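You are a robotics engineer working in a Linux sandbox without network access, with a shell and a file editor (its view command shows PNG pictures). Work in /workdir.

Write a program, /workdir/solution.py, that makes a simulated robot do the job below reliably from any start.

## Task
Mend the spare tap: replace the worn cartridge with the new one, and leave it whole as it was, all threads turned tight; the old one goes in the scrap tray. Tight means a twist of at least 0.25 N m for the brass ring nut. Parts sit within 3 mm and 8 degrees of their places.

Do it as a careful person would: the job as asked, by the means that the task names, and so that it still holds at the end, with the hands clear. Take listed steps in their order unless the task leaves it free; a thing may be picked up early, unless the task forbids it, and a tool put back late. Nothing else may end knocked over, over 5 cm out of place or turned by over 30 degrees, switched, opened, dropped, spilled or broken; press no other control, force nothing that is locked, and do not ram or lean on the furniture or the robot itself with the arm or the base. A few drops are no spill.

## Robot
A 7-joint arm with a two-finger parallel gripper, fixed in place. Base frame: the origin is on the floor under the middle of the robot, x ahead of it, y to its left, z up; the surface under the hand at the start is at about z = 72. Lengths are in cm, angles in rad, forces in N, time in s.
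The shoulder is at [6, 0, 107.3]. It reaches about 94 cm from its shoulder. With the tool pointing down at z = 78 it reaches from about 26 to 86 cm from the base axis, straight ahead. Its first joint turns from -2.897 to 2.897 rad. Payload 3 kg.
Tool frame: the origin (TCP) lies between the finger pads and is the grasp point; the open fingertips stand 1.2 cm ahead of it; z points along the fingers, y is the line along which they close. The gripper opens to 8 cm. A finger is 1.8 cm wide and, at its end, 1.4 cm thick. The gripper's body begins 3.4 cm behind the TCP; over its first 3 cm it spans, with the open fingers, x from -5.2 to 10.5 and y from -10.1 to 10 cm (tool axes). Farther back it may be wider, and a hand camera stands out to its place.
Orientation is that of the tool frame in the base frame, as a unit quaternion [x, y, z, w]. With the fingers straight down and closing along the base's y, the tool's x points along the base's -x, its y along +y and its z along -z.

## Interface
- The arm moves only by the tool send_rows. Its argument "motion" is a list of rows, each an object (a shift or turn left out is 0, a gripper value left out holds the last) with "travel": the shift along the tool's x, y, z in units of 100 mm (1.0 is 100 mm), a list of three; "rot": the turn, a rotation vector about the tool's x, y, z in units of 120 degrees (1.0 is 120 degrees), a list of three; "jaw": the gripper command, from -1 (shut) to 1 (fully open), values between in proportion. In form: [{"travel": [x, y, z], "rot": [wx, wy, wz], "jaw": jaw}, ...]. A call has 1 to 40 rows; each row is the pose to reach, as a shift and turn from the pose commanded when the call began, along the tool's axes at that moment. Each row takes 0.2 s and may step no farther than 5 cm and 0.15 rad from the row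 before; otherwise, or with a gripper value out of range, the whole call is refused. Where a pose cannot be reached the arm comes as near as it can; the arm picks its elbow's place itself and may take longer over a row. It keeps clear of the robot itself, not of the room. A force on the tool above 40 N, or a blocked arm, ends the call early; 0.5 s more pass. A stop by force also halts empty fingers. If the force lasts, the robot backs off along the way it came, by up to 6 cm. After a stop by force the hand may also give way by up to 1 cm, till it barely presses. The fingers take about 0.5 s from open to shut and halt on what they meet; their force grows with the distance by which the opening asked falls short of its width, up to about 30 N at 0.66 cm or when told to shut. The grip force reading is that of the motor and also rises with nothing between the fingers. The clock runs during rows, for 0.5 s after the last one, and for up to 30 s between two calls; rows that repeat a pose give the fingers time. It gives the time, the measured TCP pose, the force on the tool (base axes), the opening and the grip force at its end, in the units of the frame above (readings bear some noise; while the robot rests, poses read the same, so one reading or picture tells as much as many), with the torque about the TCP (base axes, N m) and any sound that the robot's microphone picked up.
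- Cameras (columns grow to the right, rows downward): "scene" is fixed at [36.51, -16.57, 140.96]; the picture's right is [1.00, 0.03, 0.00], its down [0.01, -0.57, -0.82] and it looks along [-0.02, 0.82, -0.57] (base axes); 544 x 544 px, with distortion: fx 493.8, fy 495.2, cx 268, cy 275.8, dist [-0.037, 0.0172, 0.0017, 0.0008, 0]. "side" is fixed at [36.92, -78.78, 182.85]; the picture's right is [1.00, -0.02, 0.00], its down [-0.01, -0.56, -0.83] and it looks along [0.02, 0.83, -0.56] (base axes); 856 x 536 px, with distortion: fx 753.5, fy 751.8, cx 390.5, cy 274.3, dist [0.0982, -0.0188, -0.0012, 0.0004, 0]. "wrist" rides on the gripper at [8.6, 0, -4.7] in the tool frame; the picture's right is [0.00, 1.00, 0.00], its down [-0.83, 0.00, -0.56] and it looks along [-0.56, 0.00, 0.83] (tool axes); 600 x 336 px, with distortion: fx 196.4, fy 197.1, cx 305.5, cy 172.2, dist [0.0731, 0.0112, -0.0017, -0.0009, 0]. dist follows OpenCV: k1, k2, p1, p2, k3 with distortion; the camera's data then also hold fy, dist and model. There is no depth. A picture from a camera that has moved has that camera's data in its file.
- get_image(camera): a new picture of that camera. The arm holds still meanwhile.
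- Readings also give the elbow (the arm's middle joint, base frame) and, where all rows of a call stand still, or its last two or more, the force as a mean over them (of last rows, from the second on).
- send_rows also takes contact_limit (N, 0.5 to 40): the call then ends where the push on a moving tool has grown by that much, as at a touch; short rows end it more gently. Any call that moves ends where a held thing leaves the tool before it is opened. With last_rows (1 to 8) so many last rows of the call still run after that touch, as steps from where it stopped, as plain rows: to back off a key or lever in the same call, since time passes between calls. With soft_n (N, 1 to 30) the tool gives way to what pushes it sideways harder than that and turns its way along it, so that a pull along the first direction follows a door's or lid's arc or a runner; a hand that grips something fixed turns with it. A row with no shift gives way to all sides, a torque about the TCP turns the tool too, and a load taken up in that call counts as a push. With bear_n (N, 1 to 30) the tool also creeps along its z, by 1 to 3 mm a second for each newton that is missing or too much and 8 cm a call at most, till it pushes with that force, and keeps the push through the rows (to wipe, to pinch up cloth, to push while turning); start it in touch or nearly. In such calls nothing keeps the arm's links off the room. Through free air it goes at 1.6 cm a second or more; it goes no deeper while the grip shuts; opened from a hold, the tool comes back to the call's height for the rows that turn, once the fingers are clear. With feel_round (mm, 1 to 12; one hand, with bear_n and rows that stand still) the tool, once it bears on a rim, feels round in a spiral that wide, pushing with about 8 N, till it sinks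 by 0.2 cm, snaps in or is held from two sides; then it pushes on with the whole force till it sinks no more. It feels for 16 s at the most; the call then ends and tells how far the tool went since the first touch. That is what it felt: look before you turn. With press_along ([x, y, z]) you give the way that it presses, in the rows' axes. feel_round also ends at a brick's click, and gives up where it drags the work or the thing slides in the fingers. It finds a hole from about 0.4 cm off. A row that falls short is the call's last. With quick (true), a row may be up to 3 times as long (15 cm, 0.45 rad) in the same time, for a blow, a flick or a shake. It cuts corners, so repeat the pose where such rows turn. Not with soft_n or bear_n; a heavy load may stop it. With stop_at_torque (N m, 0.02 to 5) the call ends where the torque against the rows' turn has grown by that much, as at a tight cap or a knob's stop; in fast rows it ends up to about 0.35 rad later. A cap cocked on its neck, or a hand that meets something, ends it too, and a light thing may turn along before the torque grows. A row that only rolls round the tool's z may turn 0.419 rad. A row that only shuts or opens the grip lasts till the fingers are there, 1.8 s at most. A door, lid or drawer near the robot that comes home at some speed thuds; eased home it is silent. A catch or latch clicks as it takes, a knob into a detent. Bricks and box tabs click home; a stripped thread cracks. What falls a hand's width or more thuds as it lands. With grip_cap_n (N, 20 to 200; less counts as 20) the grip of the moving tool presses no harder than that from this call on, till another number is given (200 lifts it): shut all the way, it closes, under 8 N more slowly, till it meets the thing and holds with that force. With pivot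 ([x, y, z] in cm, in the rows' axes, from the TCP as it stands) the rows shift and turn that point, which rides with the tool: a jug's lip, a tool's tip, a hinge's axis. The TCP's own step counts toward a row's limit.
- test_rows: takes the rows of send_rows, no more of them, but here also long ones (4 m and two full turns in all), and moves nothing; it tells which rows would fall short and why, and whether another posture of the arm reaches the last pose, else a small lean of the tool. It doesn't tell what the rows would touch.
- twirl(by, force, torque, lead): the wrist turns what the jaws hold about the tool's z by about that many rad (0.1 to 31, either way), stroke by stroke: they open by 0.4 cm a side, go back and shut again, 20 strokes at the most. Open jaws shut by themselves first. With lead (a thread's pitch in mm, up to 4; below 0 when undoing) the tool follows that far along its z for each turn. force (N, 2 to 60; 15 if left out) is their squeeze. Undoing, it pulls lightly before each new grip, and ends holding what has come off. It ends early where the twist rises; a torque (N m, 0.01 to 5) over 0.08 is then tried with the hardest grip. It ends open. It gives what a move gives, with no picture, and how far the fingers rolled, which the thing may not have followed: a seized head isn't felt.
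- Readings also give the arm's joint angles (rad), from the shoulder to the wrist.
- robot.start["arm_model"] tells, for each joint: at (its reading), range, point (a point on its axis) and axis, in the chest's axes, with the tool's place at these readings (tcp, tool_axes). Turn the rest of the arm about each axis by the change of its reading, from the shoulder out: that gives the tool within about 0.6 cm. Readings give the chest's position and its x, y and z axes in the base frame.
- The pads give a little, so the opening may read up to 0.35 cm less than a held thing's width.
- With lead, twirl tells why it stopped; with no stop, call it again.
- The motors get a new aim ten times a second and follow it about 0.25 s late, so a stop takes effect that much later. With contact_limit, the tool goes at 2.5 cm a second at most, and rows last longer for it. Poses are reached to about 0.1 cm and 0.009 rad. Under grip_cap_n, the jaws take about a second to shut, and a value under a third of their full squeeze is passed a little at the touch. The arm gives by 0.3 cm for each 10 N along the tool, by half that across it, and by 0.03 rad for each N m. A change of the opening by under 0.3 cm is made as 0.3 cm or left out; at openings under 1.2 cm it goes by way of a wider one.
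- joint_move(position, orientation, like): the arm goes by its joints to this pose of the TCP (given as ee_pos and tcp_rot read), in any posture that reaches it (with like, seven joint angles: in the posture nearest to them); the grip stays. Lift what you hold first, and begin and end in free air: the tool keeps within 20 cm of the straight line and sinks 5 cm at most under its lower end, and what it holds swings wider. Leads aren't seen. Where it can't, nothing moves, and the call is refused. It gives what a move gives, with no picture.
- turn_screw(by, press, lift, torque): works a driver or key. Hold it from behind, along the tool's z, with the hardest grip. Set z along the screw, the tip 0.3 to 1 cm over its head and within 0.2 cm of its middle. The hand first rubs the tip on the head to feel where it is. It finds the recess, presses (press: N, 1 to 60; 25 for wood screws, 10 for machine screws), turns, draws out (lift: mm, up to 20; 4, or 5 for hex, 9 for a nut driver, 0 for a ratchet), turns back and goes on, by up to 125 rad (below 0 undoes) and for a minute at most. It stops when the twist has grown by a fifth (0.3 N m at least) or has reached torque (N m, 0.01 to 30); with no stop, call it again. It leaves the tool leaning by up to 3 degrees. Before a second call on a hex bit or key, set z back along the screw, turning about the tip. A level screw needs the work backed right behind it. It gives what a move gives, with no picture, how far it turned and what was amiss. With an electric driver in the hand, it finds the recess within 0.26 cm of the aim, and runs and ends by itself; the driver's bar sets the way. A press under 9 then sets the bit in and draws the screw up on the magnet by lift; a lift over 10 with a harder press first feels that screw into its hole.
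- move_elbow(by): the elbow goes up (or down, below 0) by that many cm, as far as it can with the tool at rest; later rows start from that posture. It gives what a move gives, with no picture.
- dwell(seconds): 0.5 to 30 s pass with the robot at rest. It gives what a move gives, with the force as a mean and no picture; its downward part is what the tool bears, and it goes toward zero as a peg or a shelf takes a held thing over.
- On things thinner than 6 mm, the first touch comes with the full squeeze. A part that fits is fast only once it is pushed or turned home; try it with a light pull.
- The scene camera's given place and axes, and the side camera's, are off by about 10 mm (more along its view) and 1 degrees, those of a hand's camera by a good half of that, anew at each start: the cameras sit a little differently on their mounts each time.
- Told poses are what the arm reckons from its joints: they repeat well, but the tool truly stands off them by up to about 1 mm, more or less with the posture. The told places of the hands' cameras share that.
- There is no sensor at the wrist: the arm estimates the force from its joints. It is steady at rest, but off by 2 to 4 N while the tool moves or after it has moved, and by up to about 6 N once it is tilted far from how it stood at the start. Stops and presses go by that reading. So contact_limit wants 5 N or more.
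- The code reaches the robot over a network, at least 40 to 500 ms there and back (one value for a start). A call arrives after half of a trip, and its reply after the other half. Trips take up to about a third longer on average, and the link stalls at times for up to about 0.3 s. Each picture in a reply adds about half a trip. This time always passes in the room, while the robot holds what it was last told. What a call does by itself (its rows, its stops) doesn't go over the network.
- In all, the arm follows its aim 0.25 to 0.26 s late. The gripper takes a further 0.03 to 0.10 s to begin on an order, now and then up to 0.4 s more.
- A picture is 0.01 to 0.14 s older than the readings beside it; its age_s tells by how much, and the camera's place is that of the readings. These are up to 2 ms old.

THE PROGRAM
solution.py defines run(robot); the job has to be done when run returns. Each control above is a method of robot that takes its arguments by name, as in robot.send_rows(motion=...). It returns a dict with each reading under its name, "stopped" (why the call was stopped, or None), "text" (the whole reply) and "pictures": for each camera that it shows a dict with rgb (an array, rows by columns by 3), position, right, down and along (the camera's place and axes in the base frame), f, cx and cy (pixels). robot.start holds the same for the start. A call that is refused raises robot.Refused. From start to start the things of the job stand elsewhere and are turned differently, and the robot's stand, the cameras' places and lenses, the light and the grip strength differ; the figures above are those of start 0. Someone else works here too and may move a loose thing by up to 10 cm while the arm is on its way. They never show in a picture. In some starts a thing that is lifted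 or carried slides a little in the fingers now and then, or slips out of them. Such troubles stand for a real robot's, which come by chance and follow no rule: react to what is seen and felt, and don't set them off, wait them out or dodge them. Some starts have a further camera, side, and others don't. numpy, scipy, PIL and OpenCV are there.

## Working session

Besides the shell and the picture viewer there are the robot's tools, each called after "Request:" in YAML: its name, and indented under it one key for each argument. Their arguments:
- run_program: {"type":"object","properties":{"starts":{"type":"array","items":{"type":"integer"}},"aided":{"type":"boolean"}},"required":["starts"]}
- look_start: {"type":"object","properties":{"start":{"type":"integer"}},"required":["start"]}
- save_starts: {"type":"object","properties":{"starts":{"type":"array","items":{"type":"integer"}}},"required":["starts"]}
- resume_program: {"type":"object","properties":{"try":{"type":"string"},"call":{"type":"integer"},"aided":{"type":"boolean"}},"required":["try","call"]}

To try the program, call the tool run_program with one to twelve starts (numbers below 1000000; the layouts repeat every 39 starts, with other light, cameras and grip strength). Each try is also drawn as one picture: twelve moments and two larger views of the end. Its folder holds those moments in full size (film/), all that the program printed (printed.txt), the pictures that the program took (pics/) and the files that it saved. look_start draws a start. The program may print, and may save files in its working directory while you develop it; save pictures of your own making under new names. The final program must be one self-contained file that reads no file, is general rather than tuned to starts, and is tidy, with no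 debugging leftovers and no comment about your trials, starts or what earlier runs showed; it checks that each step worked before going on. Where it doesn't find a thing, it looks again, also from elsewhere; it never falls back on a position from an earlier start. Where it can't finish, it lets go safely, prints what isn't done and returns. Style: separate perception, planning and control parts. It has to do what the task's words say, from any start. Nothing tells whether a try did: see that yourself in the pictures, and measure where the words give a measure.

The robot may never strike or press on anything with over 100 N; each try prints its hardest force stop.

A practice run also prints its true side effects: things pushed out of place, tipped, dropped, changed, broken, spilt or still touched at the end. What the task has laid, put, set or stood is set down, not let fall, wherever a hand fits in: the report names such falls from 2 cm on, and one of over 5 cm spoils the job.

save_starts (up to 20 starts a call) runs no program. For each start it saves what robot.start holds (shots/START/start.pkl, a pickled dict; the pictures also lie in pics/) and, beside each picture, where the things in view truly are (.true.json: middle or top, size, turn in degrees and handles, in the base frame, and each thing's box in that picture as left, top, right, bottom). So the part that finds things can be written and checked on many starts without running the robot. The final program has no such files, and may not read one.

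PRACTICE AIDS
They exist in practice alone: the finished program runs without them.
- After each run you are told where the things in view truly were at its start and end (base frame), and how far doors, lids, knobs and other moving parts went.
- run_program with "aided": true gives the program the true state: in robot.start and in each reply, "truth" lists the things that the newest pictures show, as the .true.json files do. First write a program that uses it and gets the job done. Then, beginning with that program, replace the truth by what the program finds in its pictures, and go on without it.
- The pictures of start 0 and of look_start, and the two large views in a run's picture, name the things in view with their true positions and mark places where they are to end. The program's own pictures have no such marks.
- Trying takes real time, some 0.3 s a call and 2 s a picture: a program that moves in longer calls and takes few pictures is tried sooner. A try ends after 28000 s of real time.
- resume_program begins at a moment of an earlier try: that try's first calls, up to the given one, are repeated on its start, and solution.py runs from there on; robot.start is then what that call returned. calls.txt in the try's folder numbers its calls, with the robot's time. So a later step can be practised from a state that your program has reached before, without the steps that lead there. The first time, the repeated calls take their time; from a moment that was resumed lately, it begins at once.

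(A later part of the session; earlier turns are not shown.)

View /workdir/v/scene0.png

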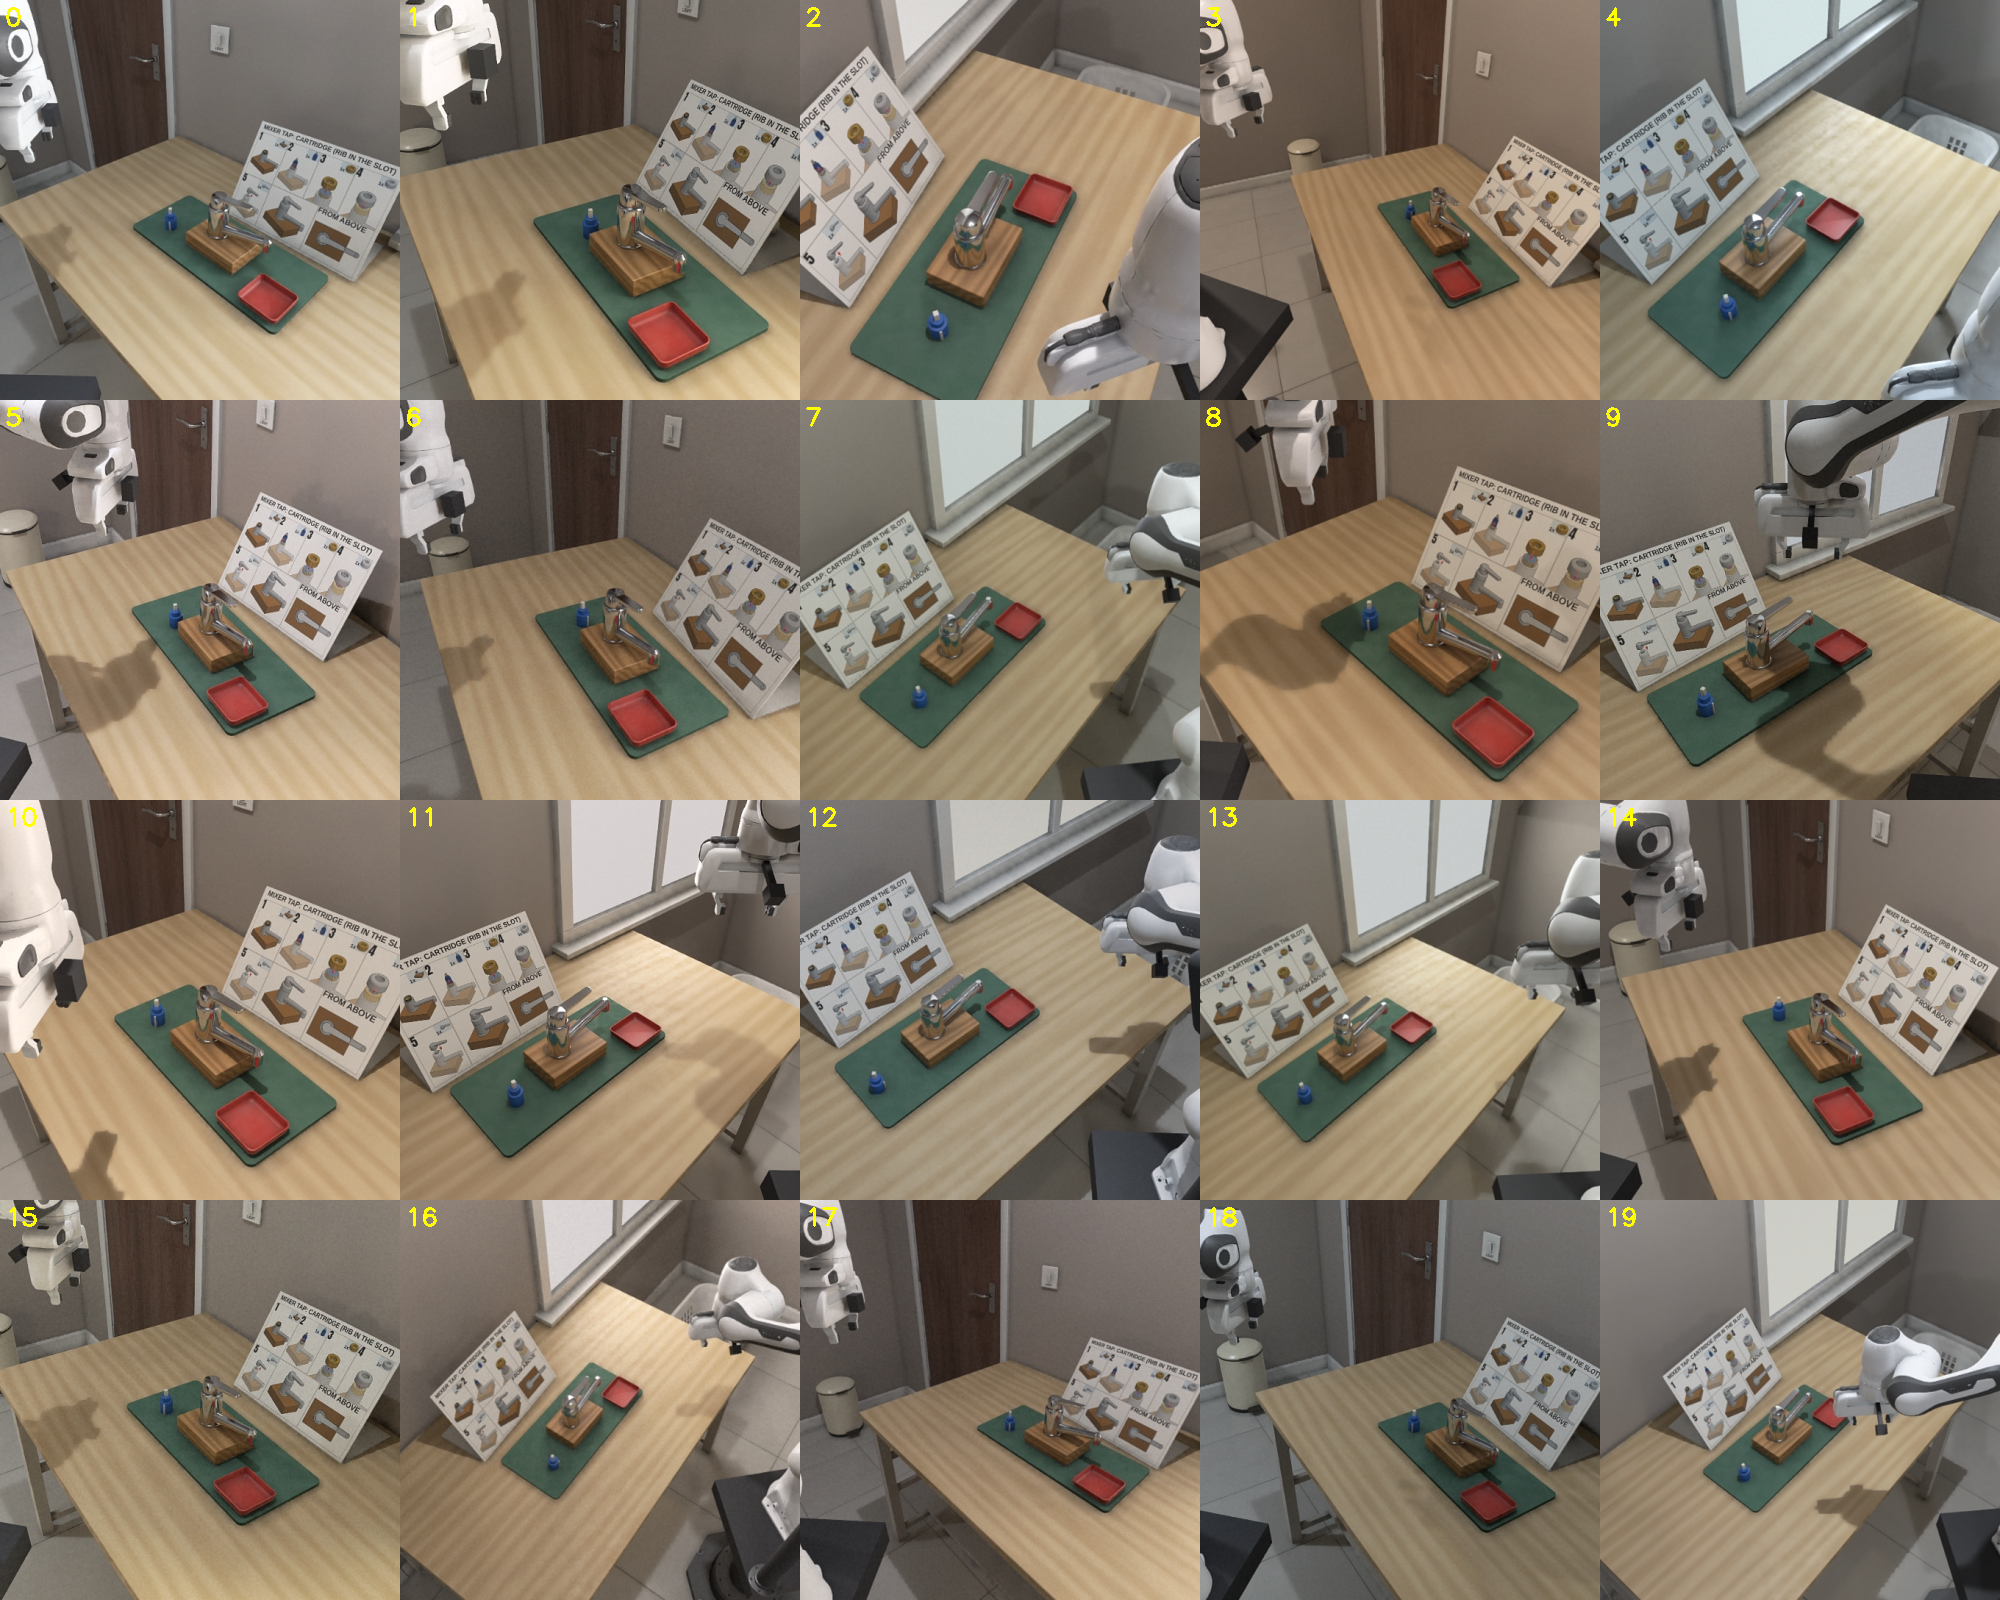

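View /workdir/v/z.png

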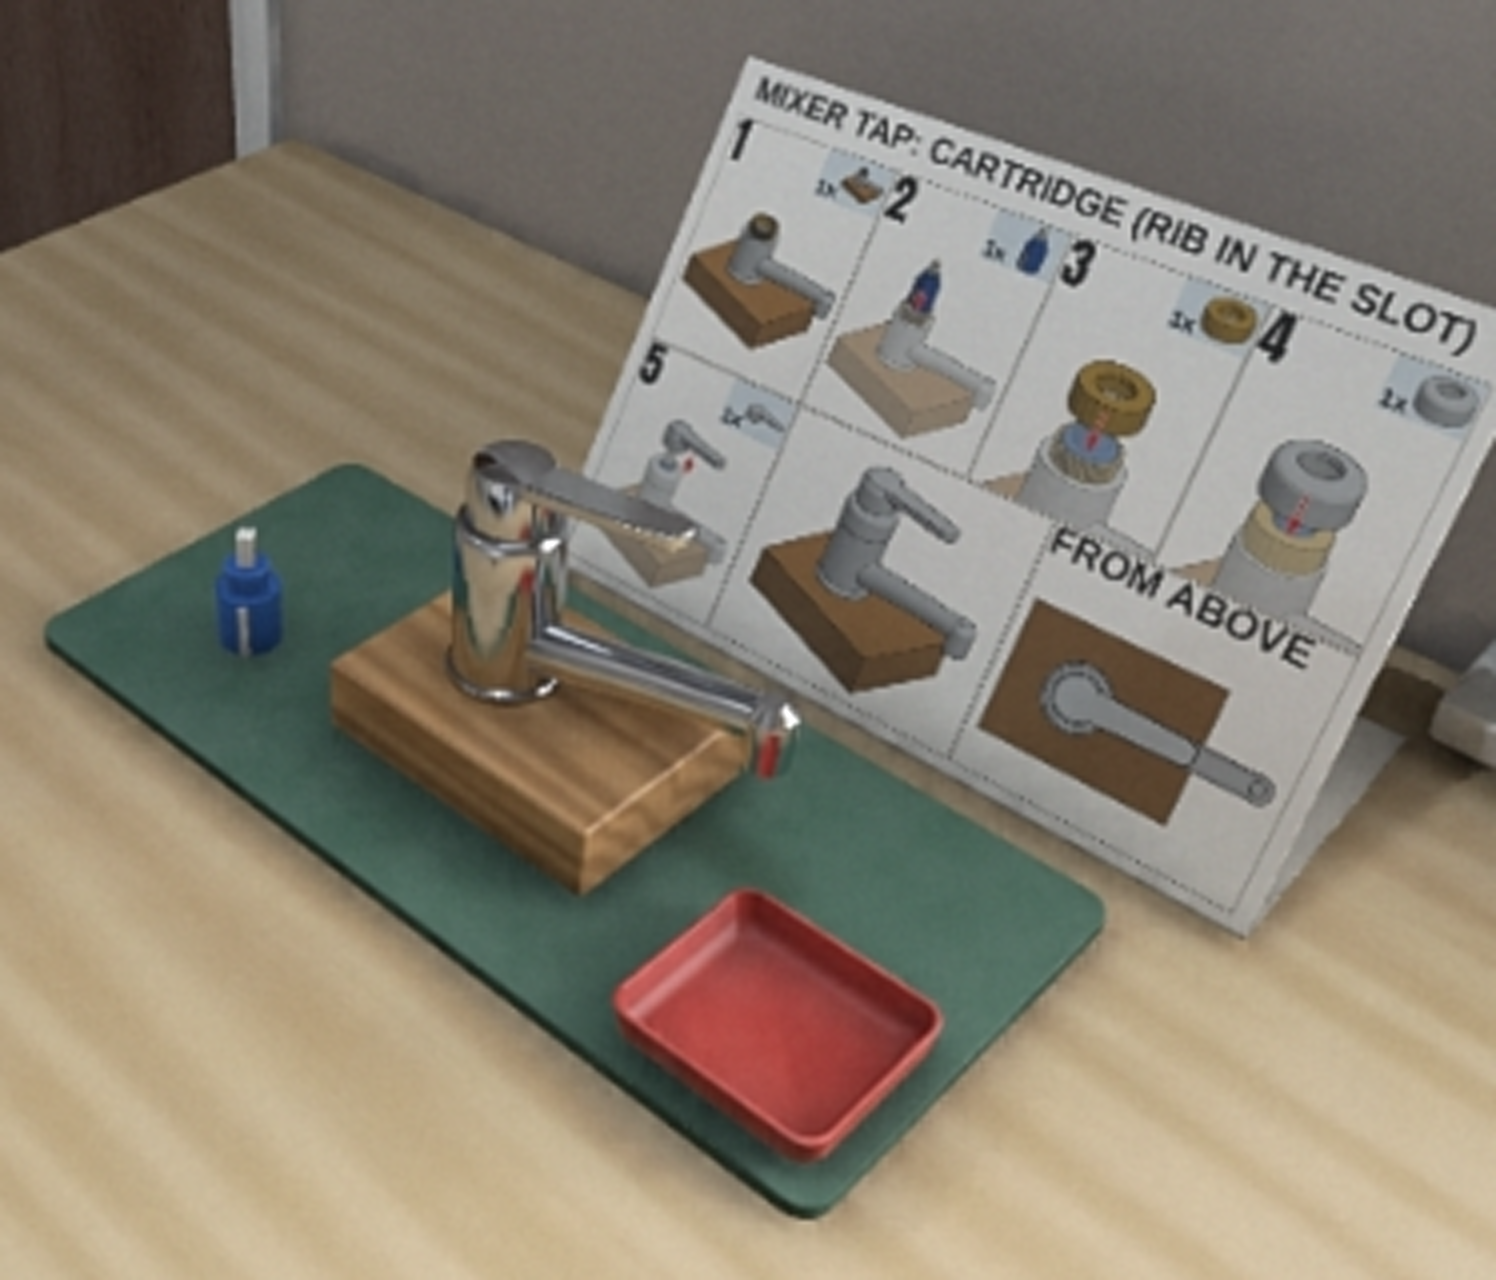

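```bash
cd /workdir; python3 -c "
import cv2, numpy as np
im=cv2.imread('shots/8/pics/000_scene.png')[80:400,190:544]
cv2.imwrite('v/z.png',cv2.resize(im,None,fx=4,fy=4,interpolation=cv2.INTER_CUBIC))
"; for i in 0 1 2 3 4 5 6 7 8 9; do python3 -c "
import pickle,numpy as np
np.set_printoptions(precision=3,suppress=True)
s=pickle.load(open('shots/$i/start.pkl','rb'))
for c,p in s['pictures'].items(): print($i,c,p['position'],p['along'],p['f'],p['cx'],p['cy'],p['dist'],p['rgb'].shape)
"; done
```

```text
0 scene [ 36.51 -16.57 140.96] [-0.021  0.823 -0.567] 493.8 268.0 275.8 [-0.037  0.017  0.002  0.001  0.   ] (544, 544, 3)
0 wrist [ -5.77  51.16 112.9 ] [ 0.562  0.001 -0.827] 196.4 305.5 172.2 [ 0.073  0.011 -0.002 -0.001  0.   ] (336, 600, 3)
0 side [ 36.92 -78.78 182.85] [ 0.016  0.825 -0.565] 753.5 390.5 274.3 [ 0.098 -0.019 -0.001  0.     0.   ] (536, 856, 3)
1 scene [ 67.08 -12.52 135.03] [-0.241  0.822 -0.516] 648.9 268.0 275.8 [-0.037  0.017  0.002  0.001  0.   ] (544, 544, 3)
1 wrist [ 23.66  40.44 117.46] [ 0.563  0.002 -0.827] 196.4 305.5 172.2 [ 0.073  0.011 -0.002 -0.001  0.   ] (336, 600, 3)
1 side [ 81.93 -69.32 182.72] [-0.219  0.789 -0.574] 753.5 390.5 274.3 [ 0.098 -0.019 -0.001  0.     0.   ] (536, 856, 3)
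2 scene [  2.06  69.45 155.75] [ 0.59 -0.21 -0.78] 662.1 268.0 275.8 [-0.037  0.017  0.002  0.001  0.   ] (544, 544, 3)
2 wrist [  7.16  49.98 111.79] [ 0.564 -0.    -0.826] 196.4 305.5 172.2 [ 0.073  0.011 -0.002 -0.001  0.   ] (336, 600, 3)
2 side [ 69.54   3.83 155.73] [-0.249  0.555 -0.793] 721.0 390.5 274.3 [ 0.098 -0.019 -0.001  0.     0.   ] (536, 856, 3)
3 scene [ 62.83 -19.57 142.87] [-0.297  0.782 -0.548] 445.6 268.0 275.8 [-0.037  0.017  0.002  0.001  0.   ] (544, 544, 3)
3 wrist [ -9.61  40.27 118.46] [ 0.562 -0.    -0.827] 196.4 305.5 172.2 [ 0.073  0.011 -0.002 -0.001  0.   ] (336, 600, 3)
3 side [-22.1   51.44 158.73] [ 0.663  0.021 -0.748] 737.3 390.5 274.3 [ 0.098 -0.019 -0.001  0.     0.   ] (536, 856, 3)
4 scene [-13.13  58.06 161.35] [ 0.656 -0.08  -0.75 ] 619.2 268.0 275.8 [-0.037  0.017  0.002  0.001  0.   ] (544, 544, 3)
4 wrist [ -7.37  38.17 113.64] [ 0.564  0.001 -0.826] 196.4 305.5 172.2 [ 0.073  0.011 -0.002 -0.001  0.   ] (336, 600, 3)
4 side [ 58.22 -46.7  170.03] [-0.182  0.765 -0.618] 753.5 390.5 274.3 [ 0.098 -0.019 -0.001  0.     0.   ] (536, 856, 3)
5 scene [ 67.64 -35.69 158.72] [-0.215  0.789 -0.575] 701.0 268.0 275.8 [-0.037  0.017  0.002  0.001  0.   ] (544, 544, 3)
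5 wrist [ 20.9   45.07 119.74] [ 0.564 -0.    -0.826] 196.4 305.5 172.2 [ 0.073  0.011 -0.002 -0.001  0.   ] (336, 600, 3)
5 side [-20.97  65.45 139.66] [ 0.812 -0.122 -0.571] 753.5 390.5 274.3 [ 0.098 -0.019 -0.001  0.     0.   ] (536, 856, 3)
6 scene [ 73.28 -13.12 135.6 ] [-0.253  0.808 -0.533] 534.8 268.0 275.8 [-0.037  0.017  0.002  0.001  0.   ] (544, 544, 3)
6 wrist [ 17.75  42.04 111.36] [ 0.564 -0.001 -0.826] 196.4 305.5 172.2 [ 0.073  0.011 -0.002 -0.001  0.   ] (336, 600, 3)
6 side [ 41.37 -80.12 174.07] [ 0.106  0.849 -0.517] 753.5 390.5 274.3 [ 0.098 -0.019 -0.001  0.     0.   ] (536, 856, 3)
7 scene [-33.74  46.72 182.6 ] [ 0.674 -0.075 -0.735] 690.2 268.0 275.8 [-0.037  0.017  0.002  0.001  0.   ] (544, 544, 3)
7 wrist [ 29.74   6.87 114.36] [ 0.562  0.    -0.827] 196.4 305.5 172.2 [ 0.073  0.011 -0.002 -0.001  0.   ] (336, 600, 3)
7 side [ 63.55 -21.72 150.5 ] [-0.206  0.718 -0.665] 753.5 390.5 274.3 [ 0.098 -0.019 -0.001  0.     0.   ] (536, 856, 3)
8 scene [ 47.1  -24.25 143.18] [-0.063  0.779 -0.623] 644.7 268.0 275.8 [-0.037  0.017  0.002  0.001  0.   ] (544, 544, 3)
8 wrist [ 20.14  43.8  116.38] [ 0.562 -0.002 -0.827] 196.4 305.5 172.2 [ 0.073  0.011 -0.002 -0.001  0.   ] (336, 600, 3)
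8 side [-12.5   59.63 143.16] [ 0.727 -0.26  -0.636] 740.2 390.5 274.3 [ 0.098 -0.019 -0.001  0.     0.   ] (536, 856, 3)
9 scene [-27.64  38.93 138.44] [ 0.841  0.067 -0.538] 524.8 268.0 275.8 [-0.037  0.017  0.002  0.001  0.   ] (544, 544, 3)
9 wrist [ 29.52  40.96 111.94] [ 0.562 -0.003 -0.827] 196.4 305.5 172.2 [ 0.073  0.011 -0.002 -0.001  0.   ] (336, 600, 3)
9 side [ 46.14 -20.71 138.33] [-0.113  0.787 -0.607] 753.5 390.5 274.3 [ 0.098 -0.019 -0.001  0.     0.   ] (536, 856, 3)
```

View /workdir/v/z.png

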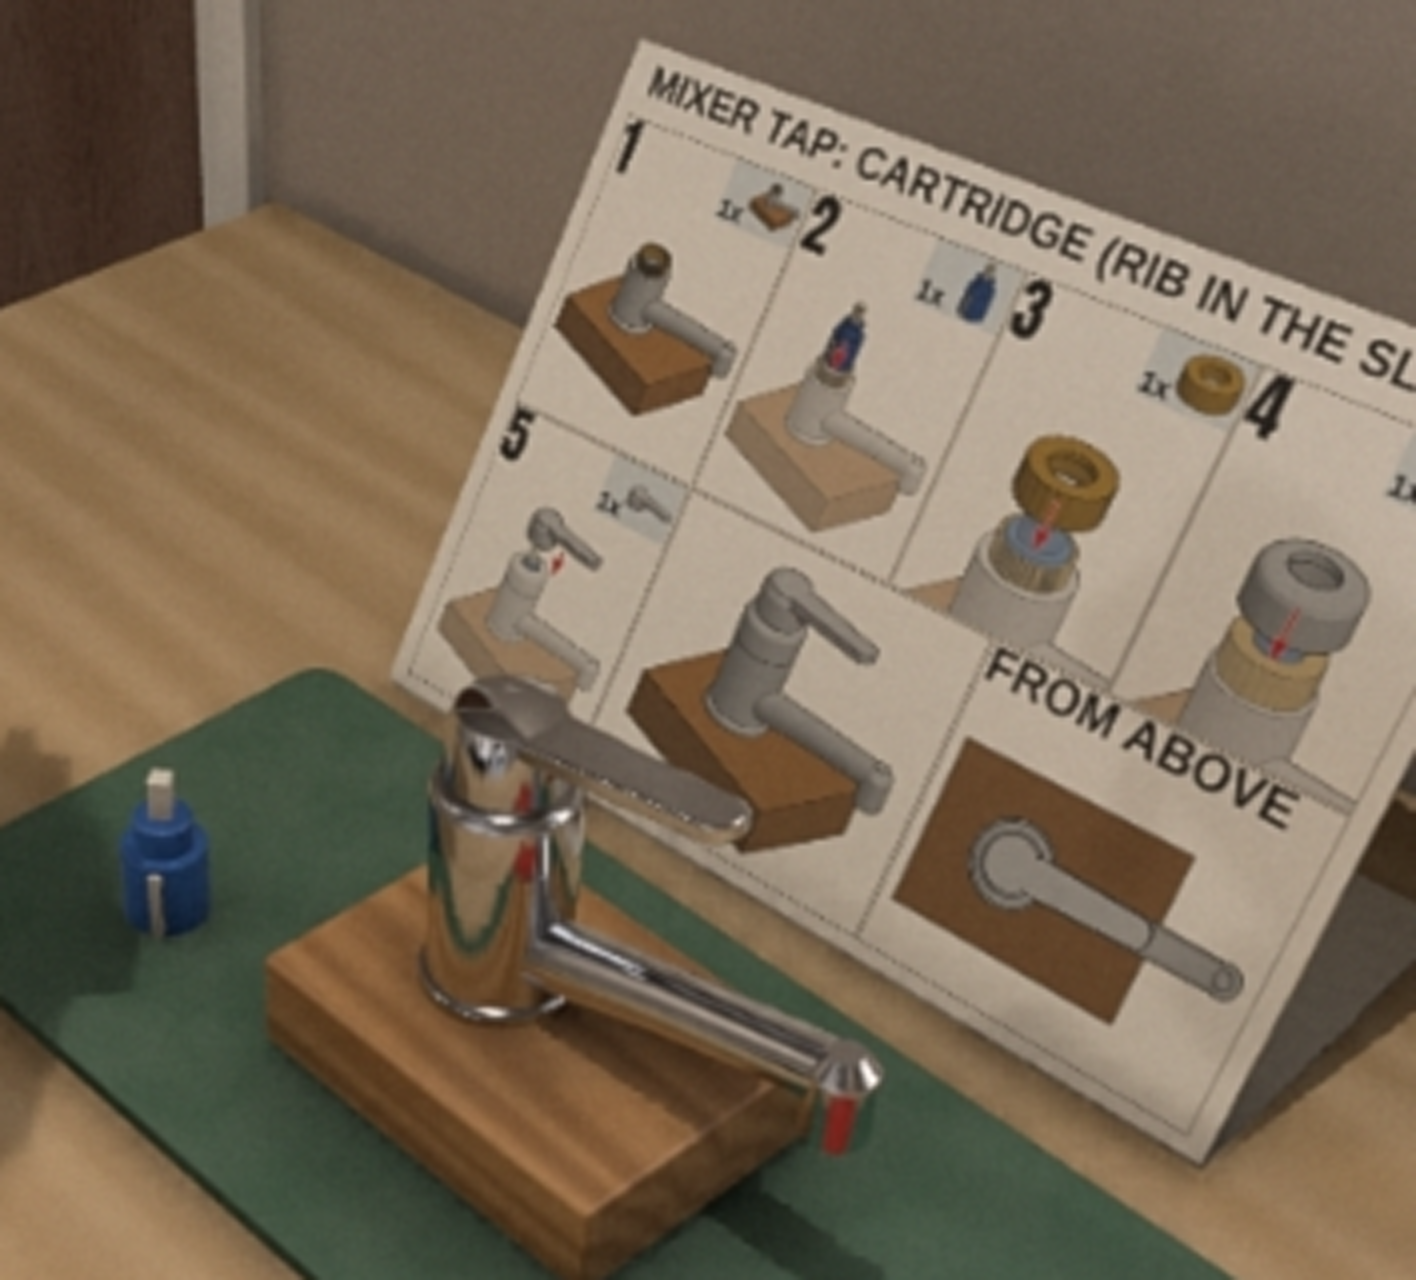

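```bash
mkdir -p /workdir/dev; cd /workdir/dev; cat > xlib.py <<'E'
import numpy as np, cv2, pickle, time
from scipy.spatial.transform import Rotation as Rot, Slerp
np.set_printoptions(precision=3, suppress=True, linewidth=160)

def down(az):
    """tool z down, tool x (camera side) at azimuth az (deg)"""
    a=np.radians(az)
    x=np.array([np.cos(a),np.sin(a),0]); z=np.array([0,0,-1.])
    return np.column_stack([x,np.cross(z,x),z])

class X:
    def __init__(s, robot):
        s.r=robot; s.last=robot.start; s.n=0
        s.sync(); s.truth={}; s.upd(robot.start); s.log=[]
    def sync(s):
        s.p=np.array(s.last['ee_pos'],float); s.R=Rot.from_quat(s.last['tcp_rot']).as_matrix()
    def upd(s,rep):
        if 'ee_pos' in rep: s.last=rep
        t=rep.get('truth')
        if t:
            if isinstance(t,dict): t=t.get('things',[])
            for th in t: s.truth[th['name']]=th
    def show(s,tag=''):
        l=s.last
        R=Rot.from_quat(l['tcp_rot']).as_matrix()
        print(tag,'t',l['time_s'],'p',l['ee_pos'],'cmd',s.p,'az %.1f'%np.degrees(np.arctan2(R[1,0],R[0,0])),'F',l['ft_force'],'T',l['wrist_torque'],'w',l['gripper_width'],'g',l['grasp_force'],'stop',l['stopped'])
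    def rows(s,poses,jaw=None):
        out=[]
        for p,R in poses:
            row={'travel':(s.R.T@(p-s.p)/10).tolist(),'rot':(Rot.from_matrix(s.R.T@R).as_rotvec()/np.radians(120)).tolist()}
            if jaw is not None: row['jaw']=float(jaw)
            out.append(row)
        return out
    def move(s,p=None,R=None,w=None,step=4.0,rstep=0.14,hold=0,tag='',verbose=False,**kw):
        p=s.p.copy() if p is None else np.array(p,float); R=s.R if R is None else R
        rv=Rot.from_matrix(s.R.T@R).as_rotvec()
        n=max(1,int(np.ceil(max(np.linalg.norm(p-s.p)/step,np.linalg.norm(rv)/rstep))))
        poses=[(s.p+(p-s.p)*k/n, s.R@Rot.from_rotvec(rv*k/n).as_matrix()) for k in range(1,n+1)]
        poses+= [poses[-1]]*hold
        jaw=None if w is None else np.clip(w/4-1,-1,1)
        for i in range(0,len(poses),40):
            ch=poses[i:i+40]
            rep=s.r.send_rows(motion=s.rows(ch,jaw),**kw)
            s.upd(rep)
            if rep['stopped'] or any(k in kw for k in('soft_n','bear_n')):
                s.sync()
                if rep['stopped']: break
            else: s.p,s.R=ch[-1]
        s.show(tag)
        if verbose: print(rep['text'], list(rep.keys()), list(rep.get('pictures',{})))
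        return rep
    def pic(s,cam='wrist',name=None):
        rep=s.r.get_image(camera=cam); s.upd(rep)
        pc=rep['pictures'][cam]
        name=name or 'p%02d'%s.n; s.n+=1
        pickle.dump({'pic':pc,'ee':s.last['ee_pos'],'q':s.last['tcp_rot'],'truth':rep.get('truth')},open(f'{name}_{cam}.pkl','wb'))
        cv2.imwrite(f'{name}_{cam}.png',pc['rgb'][...,::-1])
        return rep
    def call(s,name,**kw):
        rep=getattr(s.r,name)(**kw); s.upd(rep); s.sync(); print(name,kw); print(rep['text']); return rep
E
cat > e1.py <<'E'
def run(robot):
    x=X(robot)
    print(robot.start.get('truth'))
    print([a for a in dir(robot) if not a.startswith('_')])
    c=np.array(x.truth['chrome dome']['centre']); 
    x.move([c[0]-8,c[1]-8,105],down(225),verbose=True)
    r=x.pic(); print(r['text'], list(r.keys()))
    for az in [225,270,315,180,135]:
        x.move([c[0],c[1],100],down(az))
        x.pic()
    x.move([c[0],c[1],100],down(225))
    x.move([c[0],c[1],94],down(225)); x.pic()
    x.move([c[0],c[1],100],down(225))
    d=np.array([-1,-1,0])/2**.5
    x.move(np.array([c[0],c[1],100])+d*10,down(225))
    x.move(np.array([c[0],c[1],90])+d*10,down(225)); x.pic()
    x.move(np.array([c[0],c[1],84])+d*10,down(225)); x.pic()
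    x.move(np.array([c[0],c[1],100])+d*10,down(225))
    n=np.array(x.truth['new cartridge']['centre'])
    x.move([n[0],n[1],100],down(225))
    x.move([n[0],n[1],85],down(225)); x.pic()
    x.move([n[0],n[1],82],down(265)); x.pic()
    x.move([n[0],n[1],100],down(225))
    print(x.truth)
E
cat > mk.sh <<'E'
#!/bin/bash
cat /workdir/dev/xlib.py /workdir/dev/$1 > /workdir/solution.py
E
chmod +x mk.sh; ./mk.sh e1.py
```

```text
(no output)
```

Request:
run_program:
  starts: [0]
  aided: true

```text
start 0: the program ran to its end; ended at 33 s after 28 calls; force stops 0; side effects: none; picture: runs/003_start0/film.png
truly, at the start (base frame, cm): new cartridge middle [27.2, 68.1, 76.5], turned -5.0 degrees; chrome dome middle [40.7, 60.5, 85.5], turned -45.0 degrees; chrome lever middle [43.5, 57.6, 89.0], turned -45.0 degrees; scrap tray top [51.6, 41.0, 73.4], turned -45.0 degrees
truly, at the end (base frame, cm): new cartridge middle [27.2, 68.1, 76.5], turned -5.0 degrees; chrome dome middle [40.7, 60.5, 85.5], turned -45.0 degrees; chrome lever middle [43.5, 57.6, 89.0], turned -45.0 degrees; scrap tray top [51.6, 41.0, 73.4], turned -45.0 degrees; spare tap middle [44.4, 56.7, 79.3], turned -45.0 degrees; green work board middle [42.1, 59.0, 72.5], turned -45.0 degrees; tap leaflet middle [65.8, 69.1, 85.3], turned -43.0 degrees
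[-0.19, 0.06, -0.16] w 8.02 g 0.1 stop None
 t 17.9 p [40.71, 60.47, 99.96] cmd [ 40.7  60.5 100. ] az -134.7 F [1.0, 1.9, 0.8] T [-0.36, 0.08, -0.04] w 8.02 g 0.2 stop None
 t 19.1 p [40.69, 60.41, 93.97] cmd [40.7 60.5 94. ] az -134.9 F [0.2, 1.3, 0.8] T [-0.11, -0.02, -0.19] w 8.02 g 0.2 stop None
 t 20.4 p [40.69, 60.43, 99.93] cmd [ 40.7  60.5 100. ] az -134.9 F [0.5, 0.6, -0.4] T [-0.1, -0.06, -0.02] w 8.02 g 0.1 stop None
 t 21.8 p [33.65, 53.31, 100.0] cmd [ 33.629  53.429 100.   ] az -134.9 F [1.4, 2.6, -0.1] T [-0.21, 0.06, -0.18] w 8.02 g 0.0 stop None
 t 23.1 p [33.57, 53.42, 89.99] cmd [33.629 53.429 90.   ] az -134.9 F [-0.1, 1.2, -0.8] T [-0.16, -0.08, -0.09] w 8.02 g 0.0 stop None
 t 24.4 p [33.57, 53.44, 83.98] cmd [33.629 53.429 84.   ] az -134.9 F [2.0, 1.7, 0.9] T [-0.15, 0.07, -0.14] w 8.02 g 0.1 stop None
 t 26.1 p [33.63, 53.33, 100.01] cmd [ 33.629  53.429 100.   ] az -134.9 F [0.0, 0.1, -0.5] T [-0.14, -0.02, -0.05] w 8.02 g 0.1 stop None
 t 27.8 p [27.23, 68.04, 99.92] cmd [ 27.2  68.1 100. ] az -135.0 F [0.1, 0.4, 1.0] T [-0.16, -0.07, -0.06] w 8.02 g 0.0 stop None
 t 29.2 p [27.27, 68.1, 85.0] cmd [27.2 68.1 85. ] az -135.0 F [0.3, 0.5, 1.3] T [-0.06, -0.05, -0.24] w 8.02 g 0.0 stop None
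 t 31.1 p [27.22, 68.08, 81.98] cmd [27.2 68.1 82. ] az -94.6 F [1.3, -0.3, 2.0] T [0.02, 0.13, -0.11] w 8.02 g 0.0 stop None
 t 33.0 p [27.18, 68.05, 100.03] cmd [ 27.2  68.1 100. ] az -135.5 F [1.2, 0.6, 0.9] T [-0.13, 0.09, -0.24] w 8.02 g 0.0 stop None
{'new cartridge': {'name': 'new cartridge', 'centre': [27.2, 68.1, 76.5], 'size': [3.5, 3.7, 6.9], 'yaw': -5.0, 'tilt': 0, 'foot_top_z': [73.0, 79.9]}, 'chrome dome': {'name': 'chrome dome', 'centre': [40.7, 60.5, 85.5], 'size': [5.5, 5.5, 2.6], 'yaw': -45.0, 'tilt': 0, 'foot_top_z': [84.2, 86.8]}, 'chrome lever': {'name': 'chrome lever', 'centre': [43.5, 57.6, 89.0], 'size': [12.5, 4.4, 4.3], 'yaw': -45.0, 'tilt': 0, 'foot_top_z': [86.8, 91.2]}, 'scrap tray': {'name': 'scrap tray', 'top': [51.6, 41.0, 73.4], 'size': [9.8, 8.8], 'yaw': -45.0}, 'spare tap': {'name': 'spare tap', 'centre': [44.4, 56.7, 79.3], 'size': [23.5, 12.0, 12.6], 'yaw': -45.0, 'tilt': 0, 'foot_top_z': [73.0, 85.6]}, 'green work board': {'name': 'green work board', 'centre': [42.1, 59.0, 72.5], 'size': [52.0, 24.0, 1.0], 'yaw': -45.0, 'tilt': 0, 'foot_top_z': [72.0, 73.0]}, 'tap leaflet': {'name': 'tap leaflet', 'centre': [65.8, 69.1, 85.3], 'size': [42.0, 19.3, 26.5], 'yaw': -43.0, 'tilt': 0, 'foot_top_z': [72.0, 98.5]}}
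```

```bash
cd /workdir/runs/003_start0; ls . pics film; head -c 3500 printed.txt; cat calls.txt | head -8 | cut -c1-300
cat > /workdir/dev/mont.py <<'E'
import sys, cv2, numpy as np
# mont.py out cols scale [crop x0,y0,x1,y1|-] files...
out,cols,sc,crop=sys.argv[1],int(sys.argv[2]),float(sys.argv[3]),sys.argv[4]
ims=[]
for f in sys.argv[5:]:
    im=cv2.imread(f)
    if crop!='-':
        x0,y0,x1,y1=map(int,crop.split(',')); im=im[y0:y1,x0:x1]
    im=cv2.resize(im,None,fx=sc,fy=sc,interpolation=cv2.INTER_CUBIC if sc>1 else cv2.INTER_AREA)
    cv2.putText(im,'/'.join(f.split('/')[-2:])[-30:],(3,14),0,0.45,(0,255,255),1)
    ims.append(im)
h=max(i.shape[0] for i in ims); w=max(i.shape[1] for i in ims)
ims=[cv2.copyMakeBorder(i,0,h-i.shape[0],0,w-i.shape[1],0) for i in ims]
while len(ims)%cols: ims.append(np.zeros_like(ims[0]))
cv2.imwrite(out,np.vstack([np.hstack(ims[i:i+cols]) for i in range(0,len(ims),cols)]))
E
python3 /workdir/dev/mont.py /workdir/v/m.png 3 1 - p*_wrist.png
```

```text
.:
calls.txt
film
film.png
p00_wrist.pkl
p00_wrist.png
p01_wrist.pkl
p01_wrist.png
p02_wrist.pkl
p02_wrist.png
p03_wrist.pkl
p03_wrist.png
p04_wrist.pkl
p04_wrist.png
p05_wrist.pkl
p05_wrist.png
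p06_wrist.pkl
p06_wrist.png
p07_wrist.pkl
p07_wrist.png
p08_wrist.pkl
p08_wrist.png
p09_wrist.pkl
p09_wrist.png
p10_wrist.pkl
p10_wrist.png
pics
printed.txt
solution.py

film:
00_0s.png
01_6s.png
02_6s.png
03_13s.png
04_13s.png
05_18s.png
06_18s.png
07_23s.png
08_23s.png
09_29s.png
10_29s.png
11_33s.png

pics:
000_scene.json
000_scene.png
000_side.json
000_side.png
000_wrist.json
000_wrist.png
002_wrist.json
002_wrist.png
004_wrist.json
004_wrist.png
007_wrist.json
007_wrist.png
009_wrist.json
009_wrist.png
012_wrist.json
012_wrist.png
014_wrist.json
014_wrist.png
018_wrist.json
018_wrist.png
023_wrist.json
023_wrist.png
025_wrist.json
025_wrist.png
030_wrist.json
030_wrist.png
032_wrist.json
032_wrist.png
[{'name': 'new cartridge', 'centre': [27.2, 68.1, 76.5], 'size': [3.5, 3.7, 6.9], 'yaw': -5.0, 'tilt': 0, 'foot_top_z': [73.0, 79.9]}, {'name': 'chrome dome', 'centre': [40.7, 60.5, 85.5], 'size': [5.5, 5.5, 2.6], 'yaw': -45.0, 'tilt': 0, 'foot_top_z': [84.2, 86.8]}, {'name': 'chrome lever', 'centre': [43.5, 57.6, 89.0], 'size': [12.5, 4.4, 4.3], 'yaw': -45.0, 'tilt': 0, 'foot_top_z': [86.8, 91.2]}, {'name': 'scrap tray', 'top': [51.6, 41.0, 73.4], 'size': [9.8, 8.8], 'yaw': -45.0}]
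['Refused', 'start']
 t 2.4 p [32.76, 52.41, 104.97] cmd [ 32.7  52.5 105. ] az -135.1 F [-0.3, 0.8, 1.4] T [-0.15, -0.05, -0.13] w 8.02 g 0.0 stop None
time_s: 2.4
ee_pos: [32.76, 52.41, 104.97]
tcp_rot: [-0.382, 0.924, 0.0, -0.001]
ft_force: [-0.3, 0.8, 1.4]
wrist_torque: [-0.15, -0.05, -0.13]
gripper_width: 8.02
grasp_force: 0.0
joint angles: [0.714, 0.154, 0.403, 1.944, -0.068, 1.059, 0.363]
elbow: [13.21, 10.51, 137.4]
joints allow a turn about the tool's z of: [1.745, -4.014]
chest position: [0.03, 0.01, 107.29]
chest axes: [[1.0, -0.0001, 0.0], [0.0001, 1.0, 0.0], [0.0, 0.0, 1.0]] ['stopped', 'text', 'time_s', 'ee_pos', 'tcp_rot', 'ft_force', 'wrist_torque', 'gripper_width', 'grasp_force', 'joint angles', 'elbow', "joints allow a turn about the tool's z of", 'chest position', 'chest axes', 'truth', 'pictures'] []
taken ['stopped', 'text', 'taken', 'truth', 'pictures']
 t 4.1 p [40.71, 60.45, 100.01] cmd [ 40.7  60.5 100. ] az -135.3 F [-0.1, 0.6, 0.6] T [-0.11, 0.06, 0.08] w 8.02 g 0.1 stop None
 t 6.2 p [40.7, 60.43, 99.97] cmd [ 40.7  60.5 100. ] az -90.2 F [0.5, 0.3, 1.3] T [-0.1, -0.01, -0.14] w 8.02 g 0.2 stop None
 t 8.3 p [40.74, 60.41, 100.0] cmd [ 40.7  60.5 100. ] az -45.0 F [0.2, 0.9, 0.1] T [-0.19, -0.03, -0.09] w 8.02 g 0.1 stop None
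 t 12.6 p [40.68, 60.45, 99.97] cmd [ 40.7  60.5 100. ] az 179.5 F [-0.4, 1.5, 0.9] T [-0.26, -0.18, -0.08] w 8.02 g 0.0 stop None
 t 14.6 p [40.72, 60.46, 99.99] cmd [ 40.7  60.5 100. ] az 134.7 F [0.7, 1.4, 1.7] T [-0.19, 0.06, -0.16] w 8.02 g 0.1 stop None
 t 17.9 p [40.71, 60.47, 99.96] cmd [ 40.7  60.5 100. ] az -134.7 F [1.0, 1.9, 0.8] T [-0.36, 0.08, -0.04] w 8.02 g 0.2 stop None
 t 19.1 p [40.69, 60.41, 93.97] cmd [40.7 60.5 94. ] az -134.9 F [0.2, 1.3, 0.8] T [-0.11, -0.02, -0.19] w 8.02 g 0.2 stop None
 t 20.4 p [40.69, 60.43, 99.93] cmd [ 40.7  60.5 100. ] az -134.9 F [0.5, 0.6, -0.4] T [-0.1, -0.06, -0.02] w 8.02 g 0.1 stop None
 t 21.8 p [33.65, 53.31, 100.0] cmd [ 33.629  53.429 100.   ] az -134.9 F [1.4, 2.6, -0.1] T [-0.21, 0.06, -0.18] w 8.02 g 0.0 stop None
 t 23.1 p [33.57, 53.42, 89.99] cmd [33.629 53.429 90.   ] az -134.9 F [-0.1, 1.2, -0.8] T [-0.16, -0.08, -0.09] w 8.02 g 0.0 stop None
 t 24.4 p [33.57, 53.44, 83.98] cmd [33.629 53.429 84.   ] az -134.9 F [2.0, 1.7, 0.9] T [-0.15, 0.07, -0.14] w 8.02 g 0.1 stop None
 t 26.1 p [33.63, 53.33, 100.01] cmd [ 33.629  53.429 100.   ] az -134.9 F [0.0, 0.1, -0.5] T [-0.14, -0.02, -0.05] w 8.02 g 0.1 stop None
 t 27.8 p [27.23, 68.04, 99.92] cmd [ 27.2  68.1 100. ] az -135.0 F [0.1, 0.4, 1.0] T [-0.16, -0.07, -0.06] w 8.02 g 0.0 stop None
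 t 29.2 p [27.27, 68.1, 85.0] cmd [27.2 68.1 85. ] az -135.0 F [0.3, 0.5, 1.3] T [-0.06, -0.05, -0.24] w 8.02 g 0.0 stop None
 t 31.1 p [27.22, 68.08, 81.98] cmd [27.2 68.1 82. ] az -94.6 F [1.3, -0.3, 2.0] T [0.02, 0.13, -0.11] w 8.02 g 0.0 stop None
 t 33.0 p [27.18, 68.05, 100.03] cmd [ 27.2  68.1 100. ] az -135.5 F [1.2, 0.6, 0.9] T [-0.13, 0.09, -0.24] w 8.02 g 0.0 stop None
{'new cartridge': {'name': 'ne1 2.4 s send_rows
2 2.5 s get_image
3 4.1 s send_rows
4 4.3 s get_image
5 6.2 s send_rows
6 6.4 s get_image
7 8.3 s send_rows
8 8.4 s get_image
```

View /workdir/v/m.png

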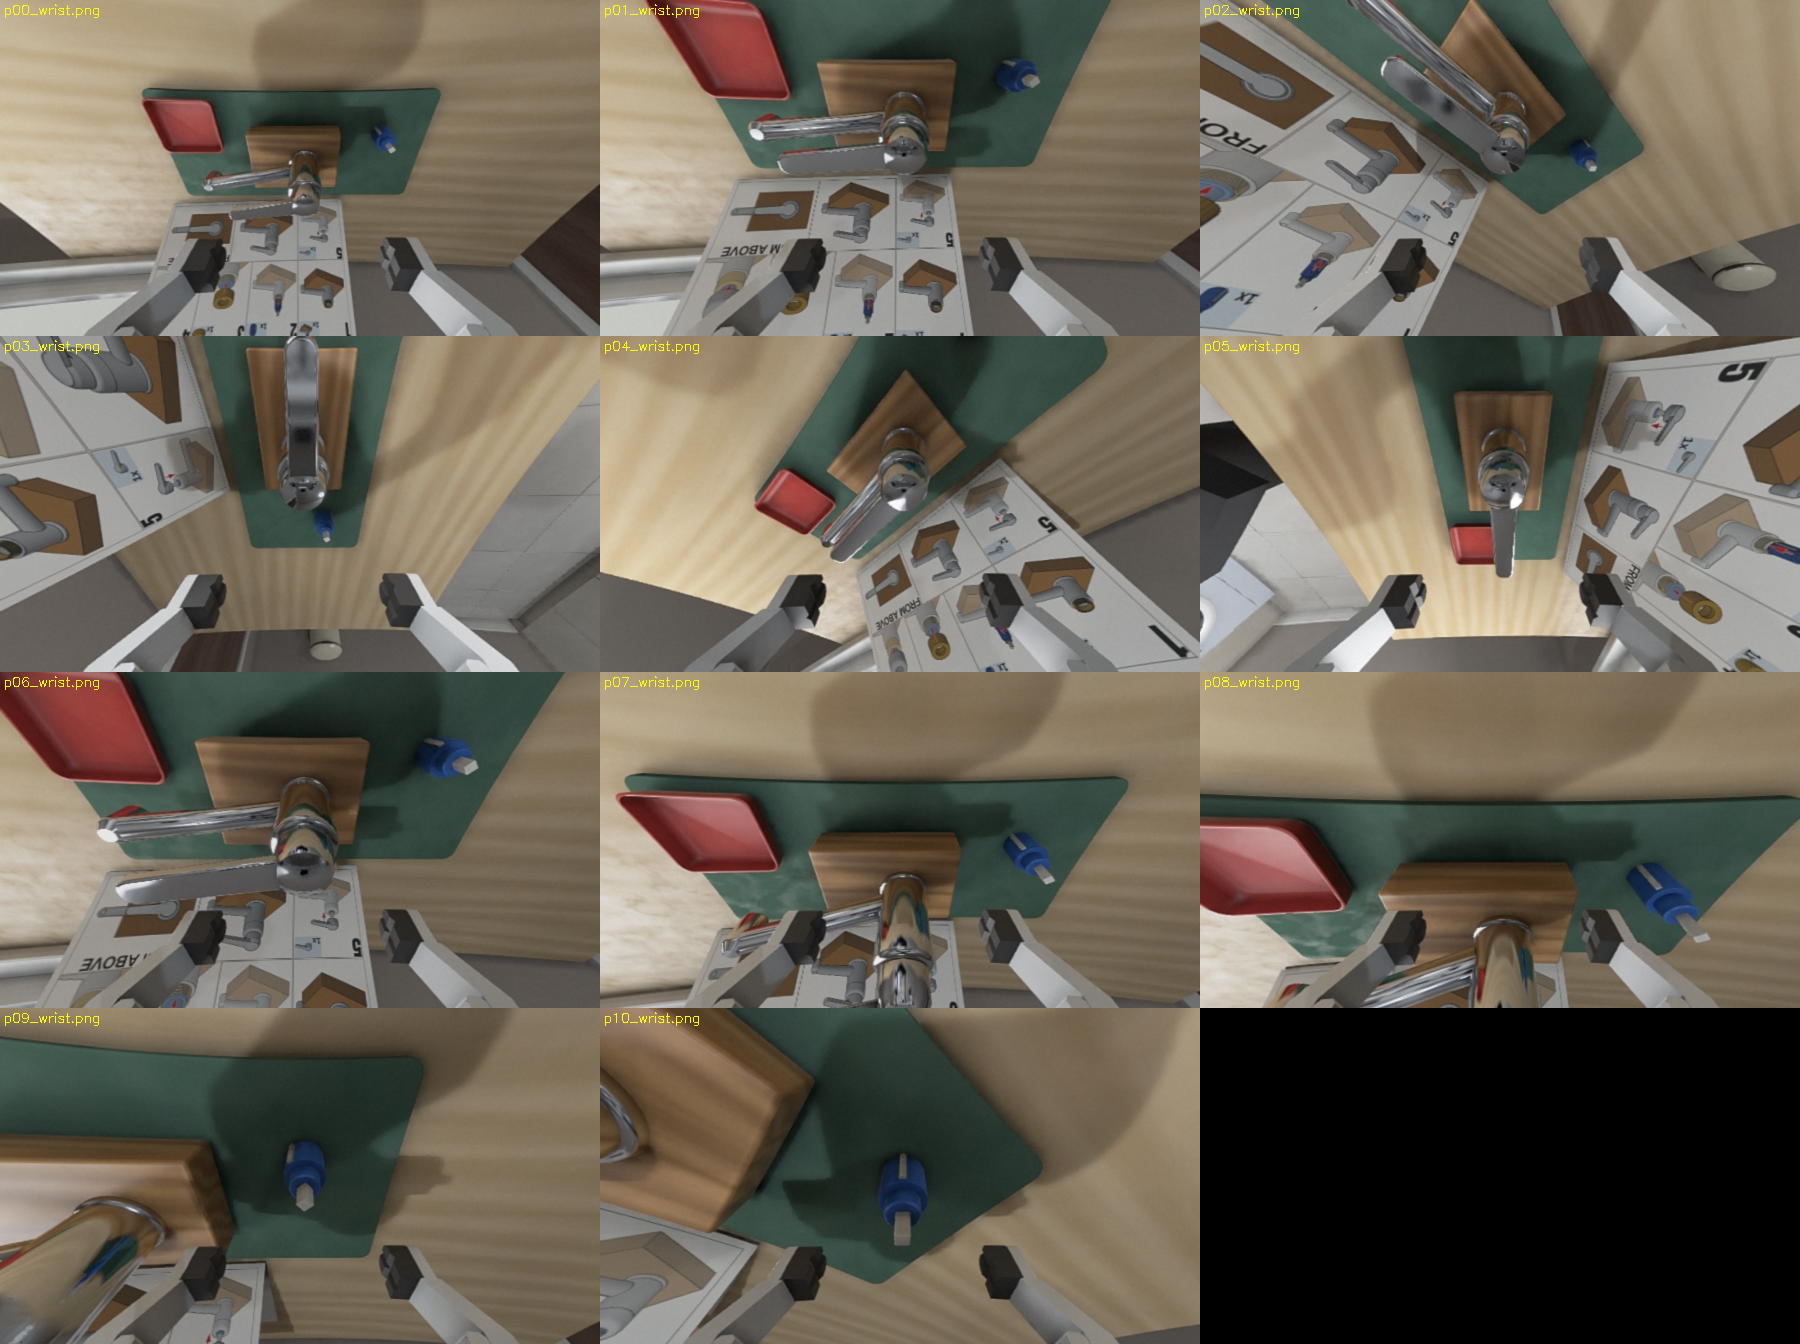

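```bash
cd /workdir/dev; cat > e2.py <<'E'
U=np.array([1,-1,0])/2**.5; V=np.array([1,1,0])/2**.5; Z=np.array([0,0,1.])
def run(robot):
    x=X(robot)
    c=np.array(x.truth['chrome dome']['centre']); c[2]=0
    P=lambda u,v,z: c+u*U+v*V+z*Z
    x.move(P(0,0,100),down(315))
    x.move(P(0,0,88.6),hold=2); x.pic()
    x.move(w=0,hold=4,verbose=True); x.pic()
    for z in [88.8,89.0,89.3,89.6,90,91,93]:
        x.move(P(0,0,z),step=0.2 if z<90.1 else 1,hold=2,tag='pull')
    x.pic(); x.pic('scene')
    x.move(P(0,0,97)); x.pic(); x.pic('scene')
    x.move(P(0,-20,97)); x.move(P(0,-20,76)); x.pic()
    x.move(P(0,-20,72),step=0.5,contact_limit=6,verbose=True); x.pic(); x.pic('scene')
    x.move(w=8,hold=3); x.pic()
    x.move(P(0,-20,85)); x.pic(); x.pic('scene'); print(x.truth['chrome lever'])
    x.move(P(0,-20,85),down(225)); x.pic()
    x.move(P(0,-20,97)); x.move(P(0,0,97)); x.pic()
    x.move(P(0,0,92)); x.pic()
    x.move(P(0,0,85.9),hold=2); x.pic()
    x.move(w=0,hold=4); 
    for z in [86.1,86.3,86.5]:
        x.move(P(0,0,z),step=0.2,hold=2,tag='pull dome')
    x.pic(); print(x.truth)
E
./mk.sh e2.py
```

```text
(no output)
```

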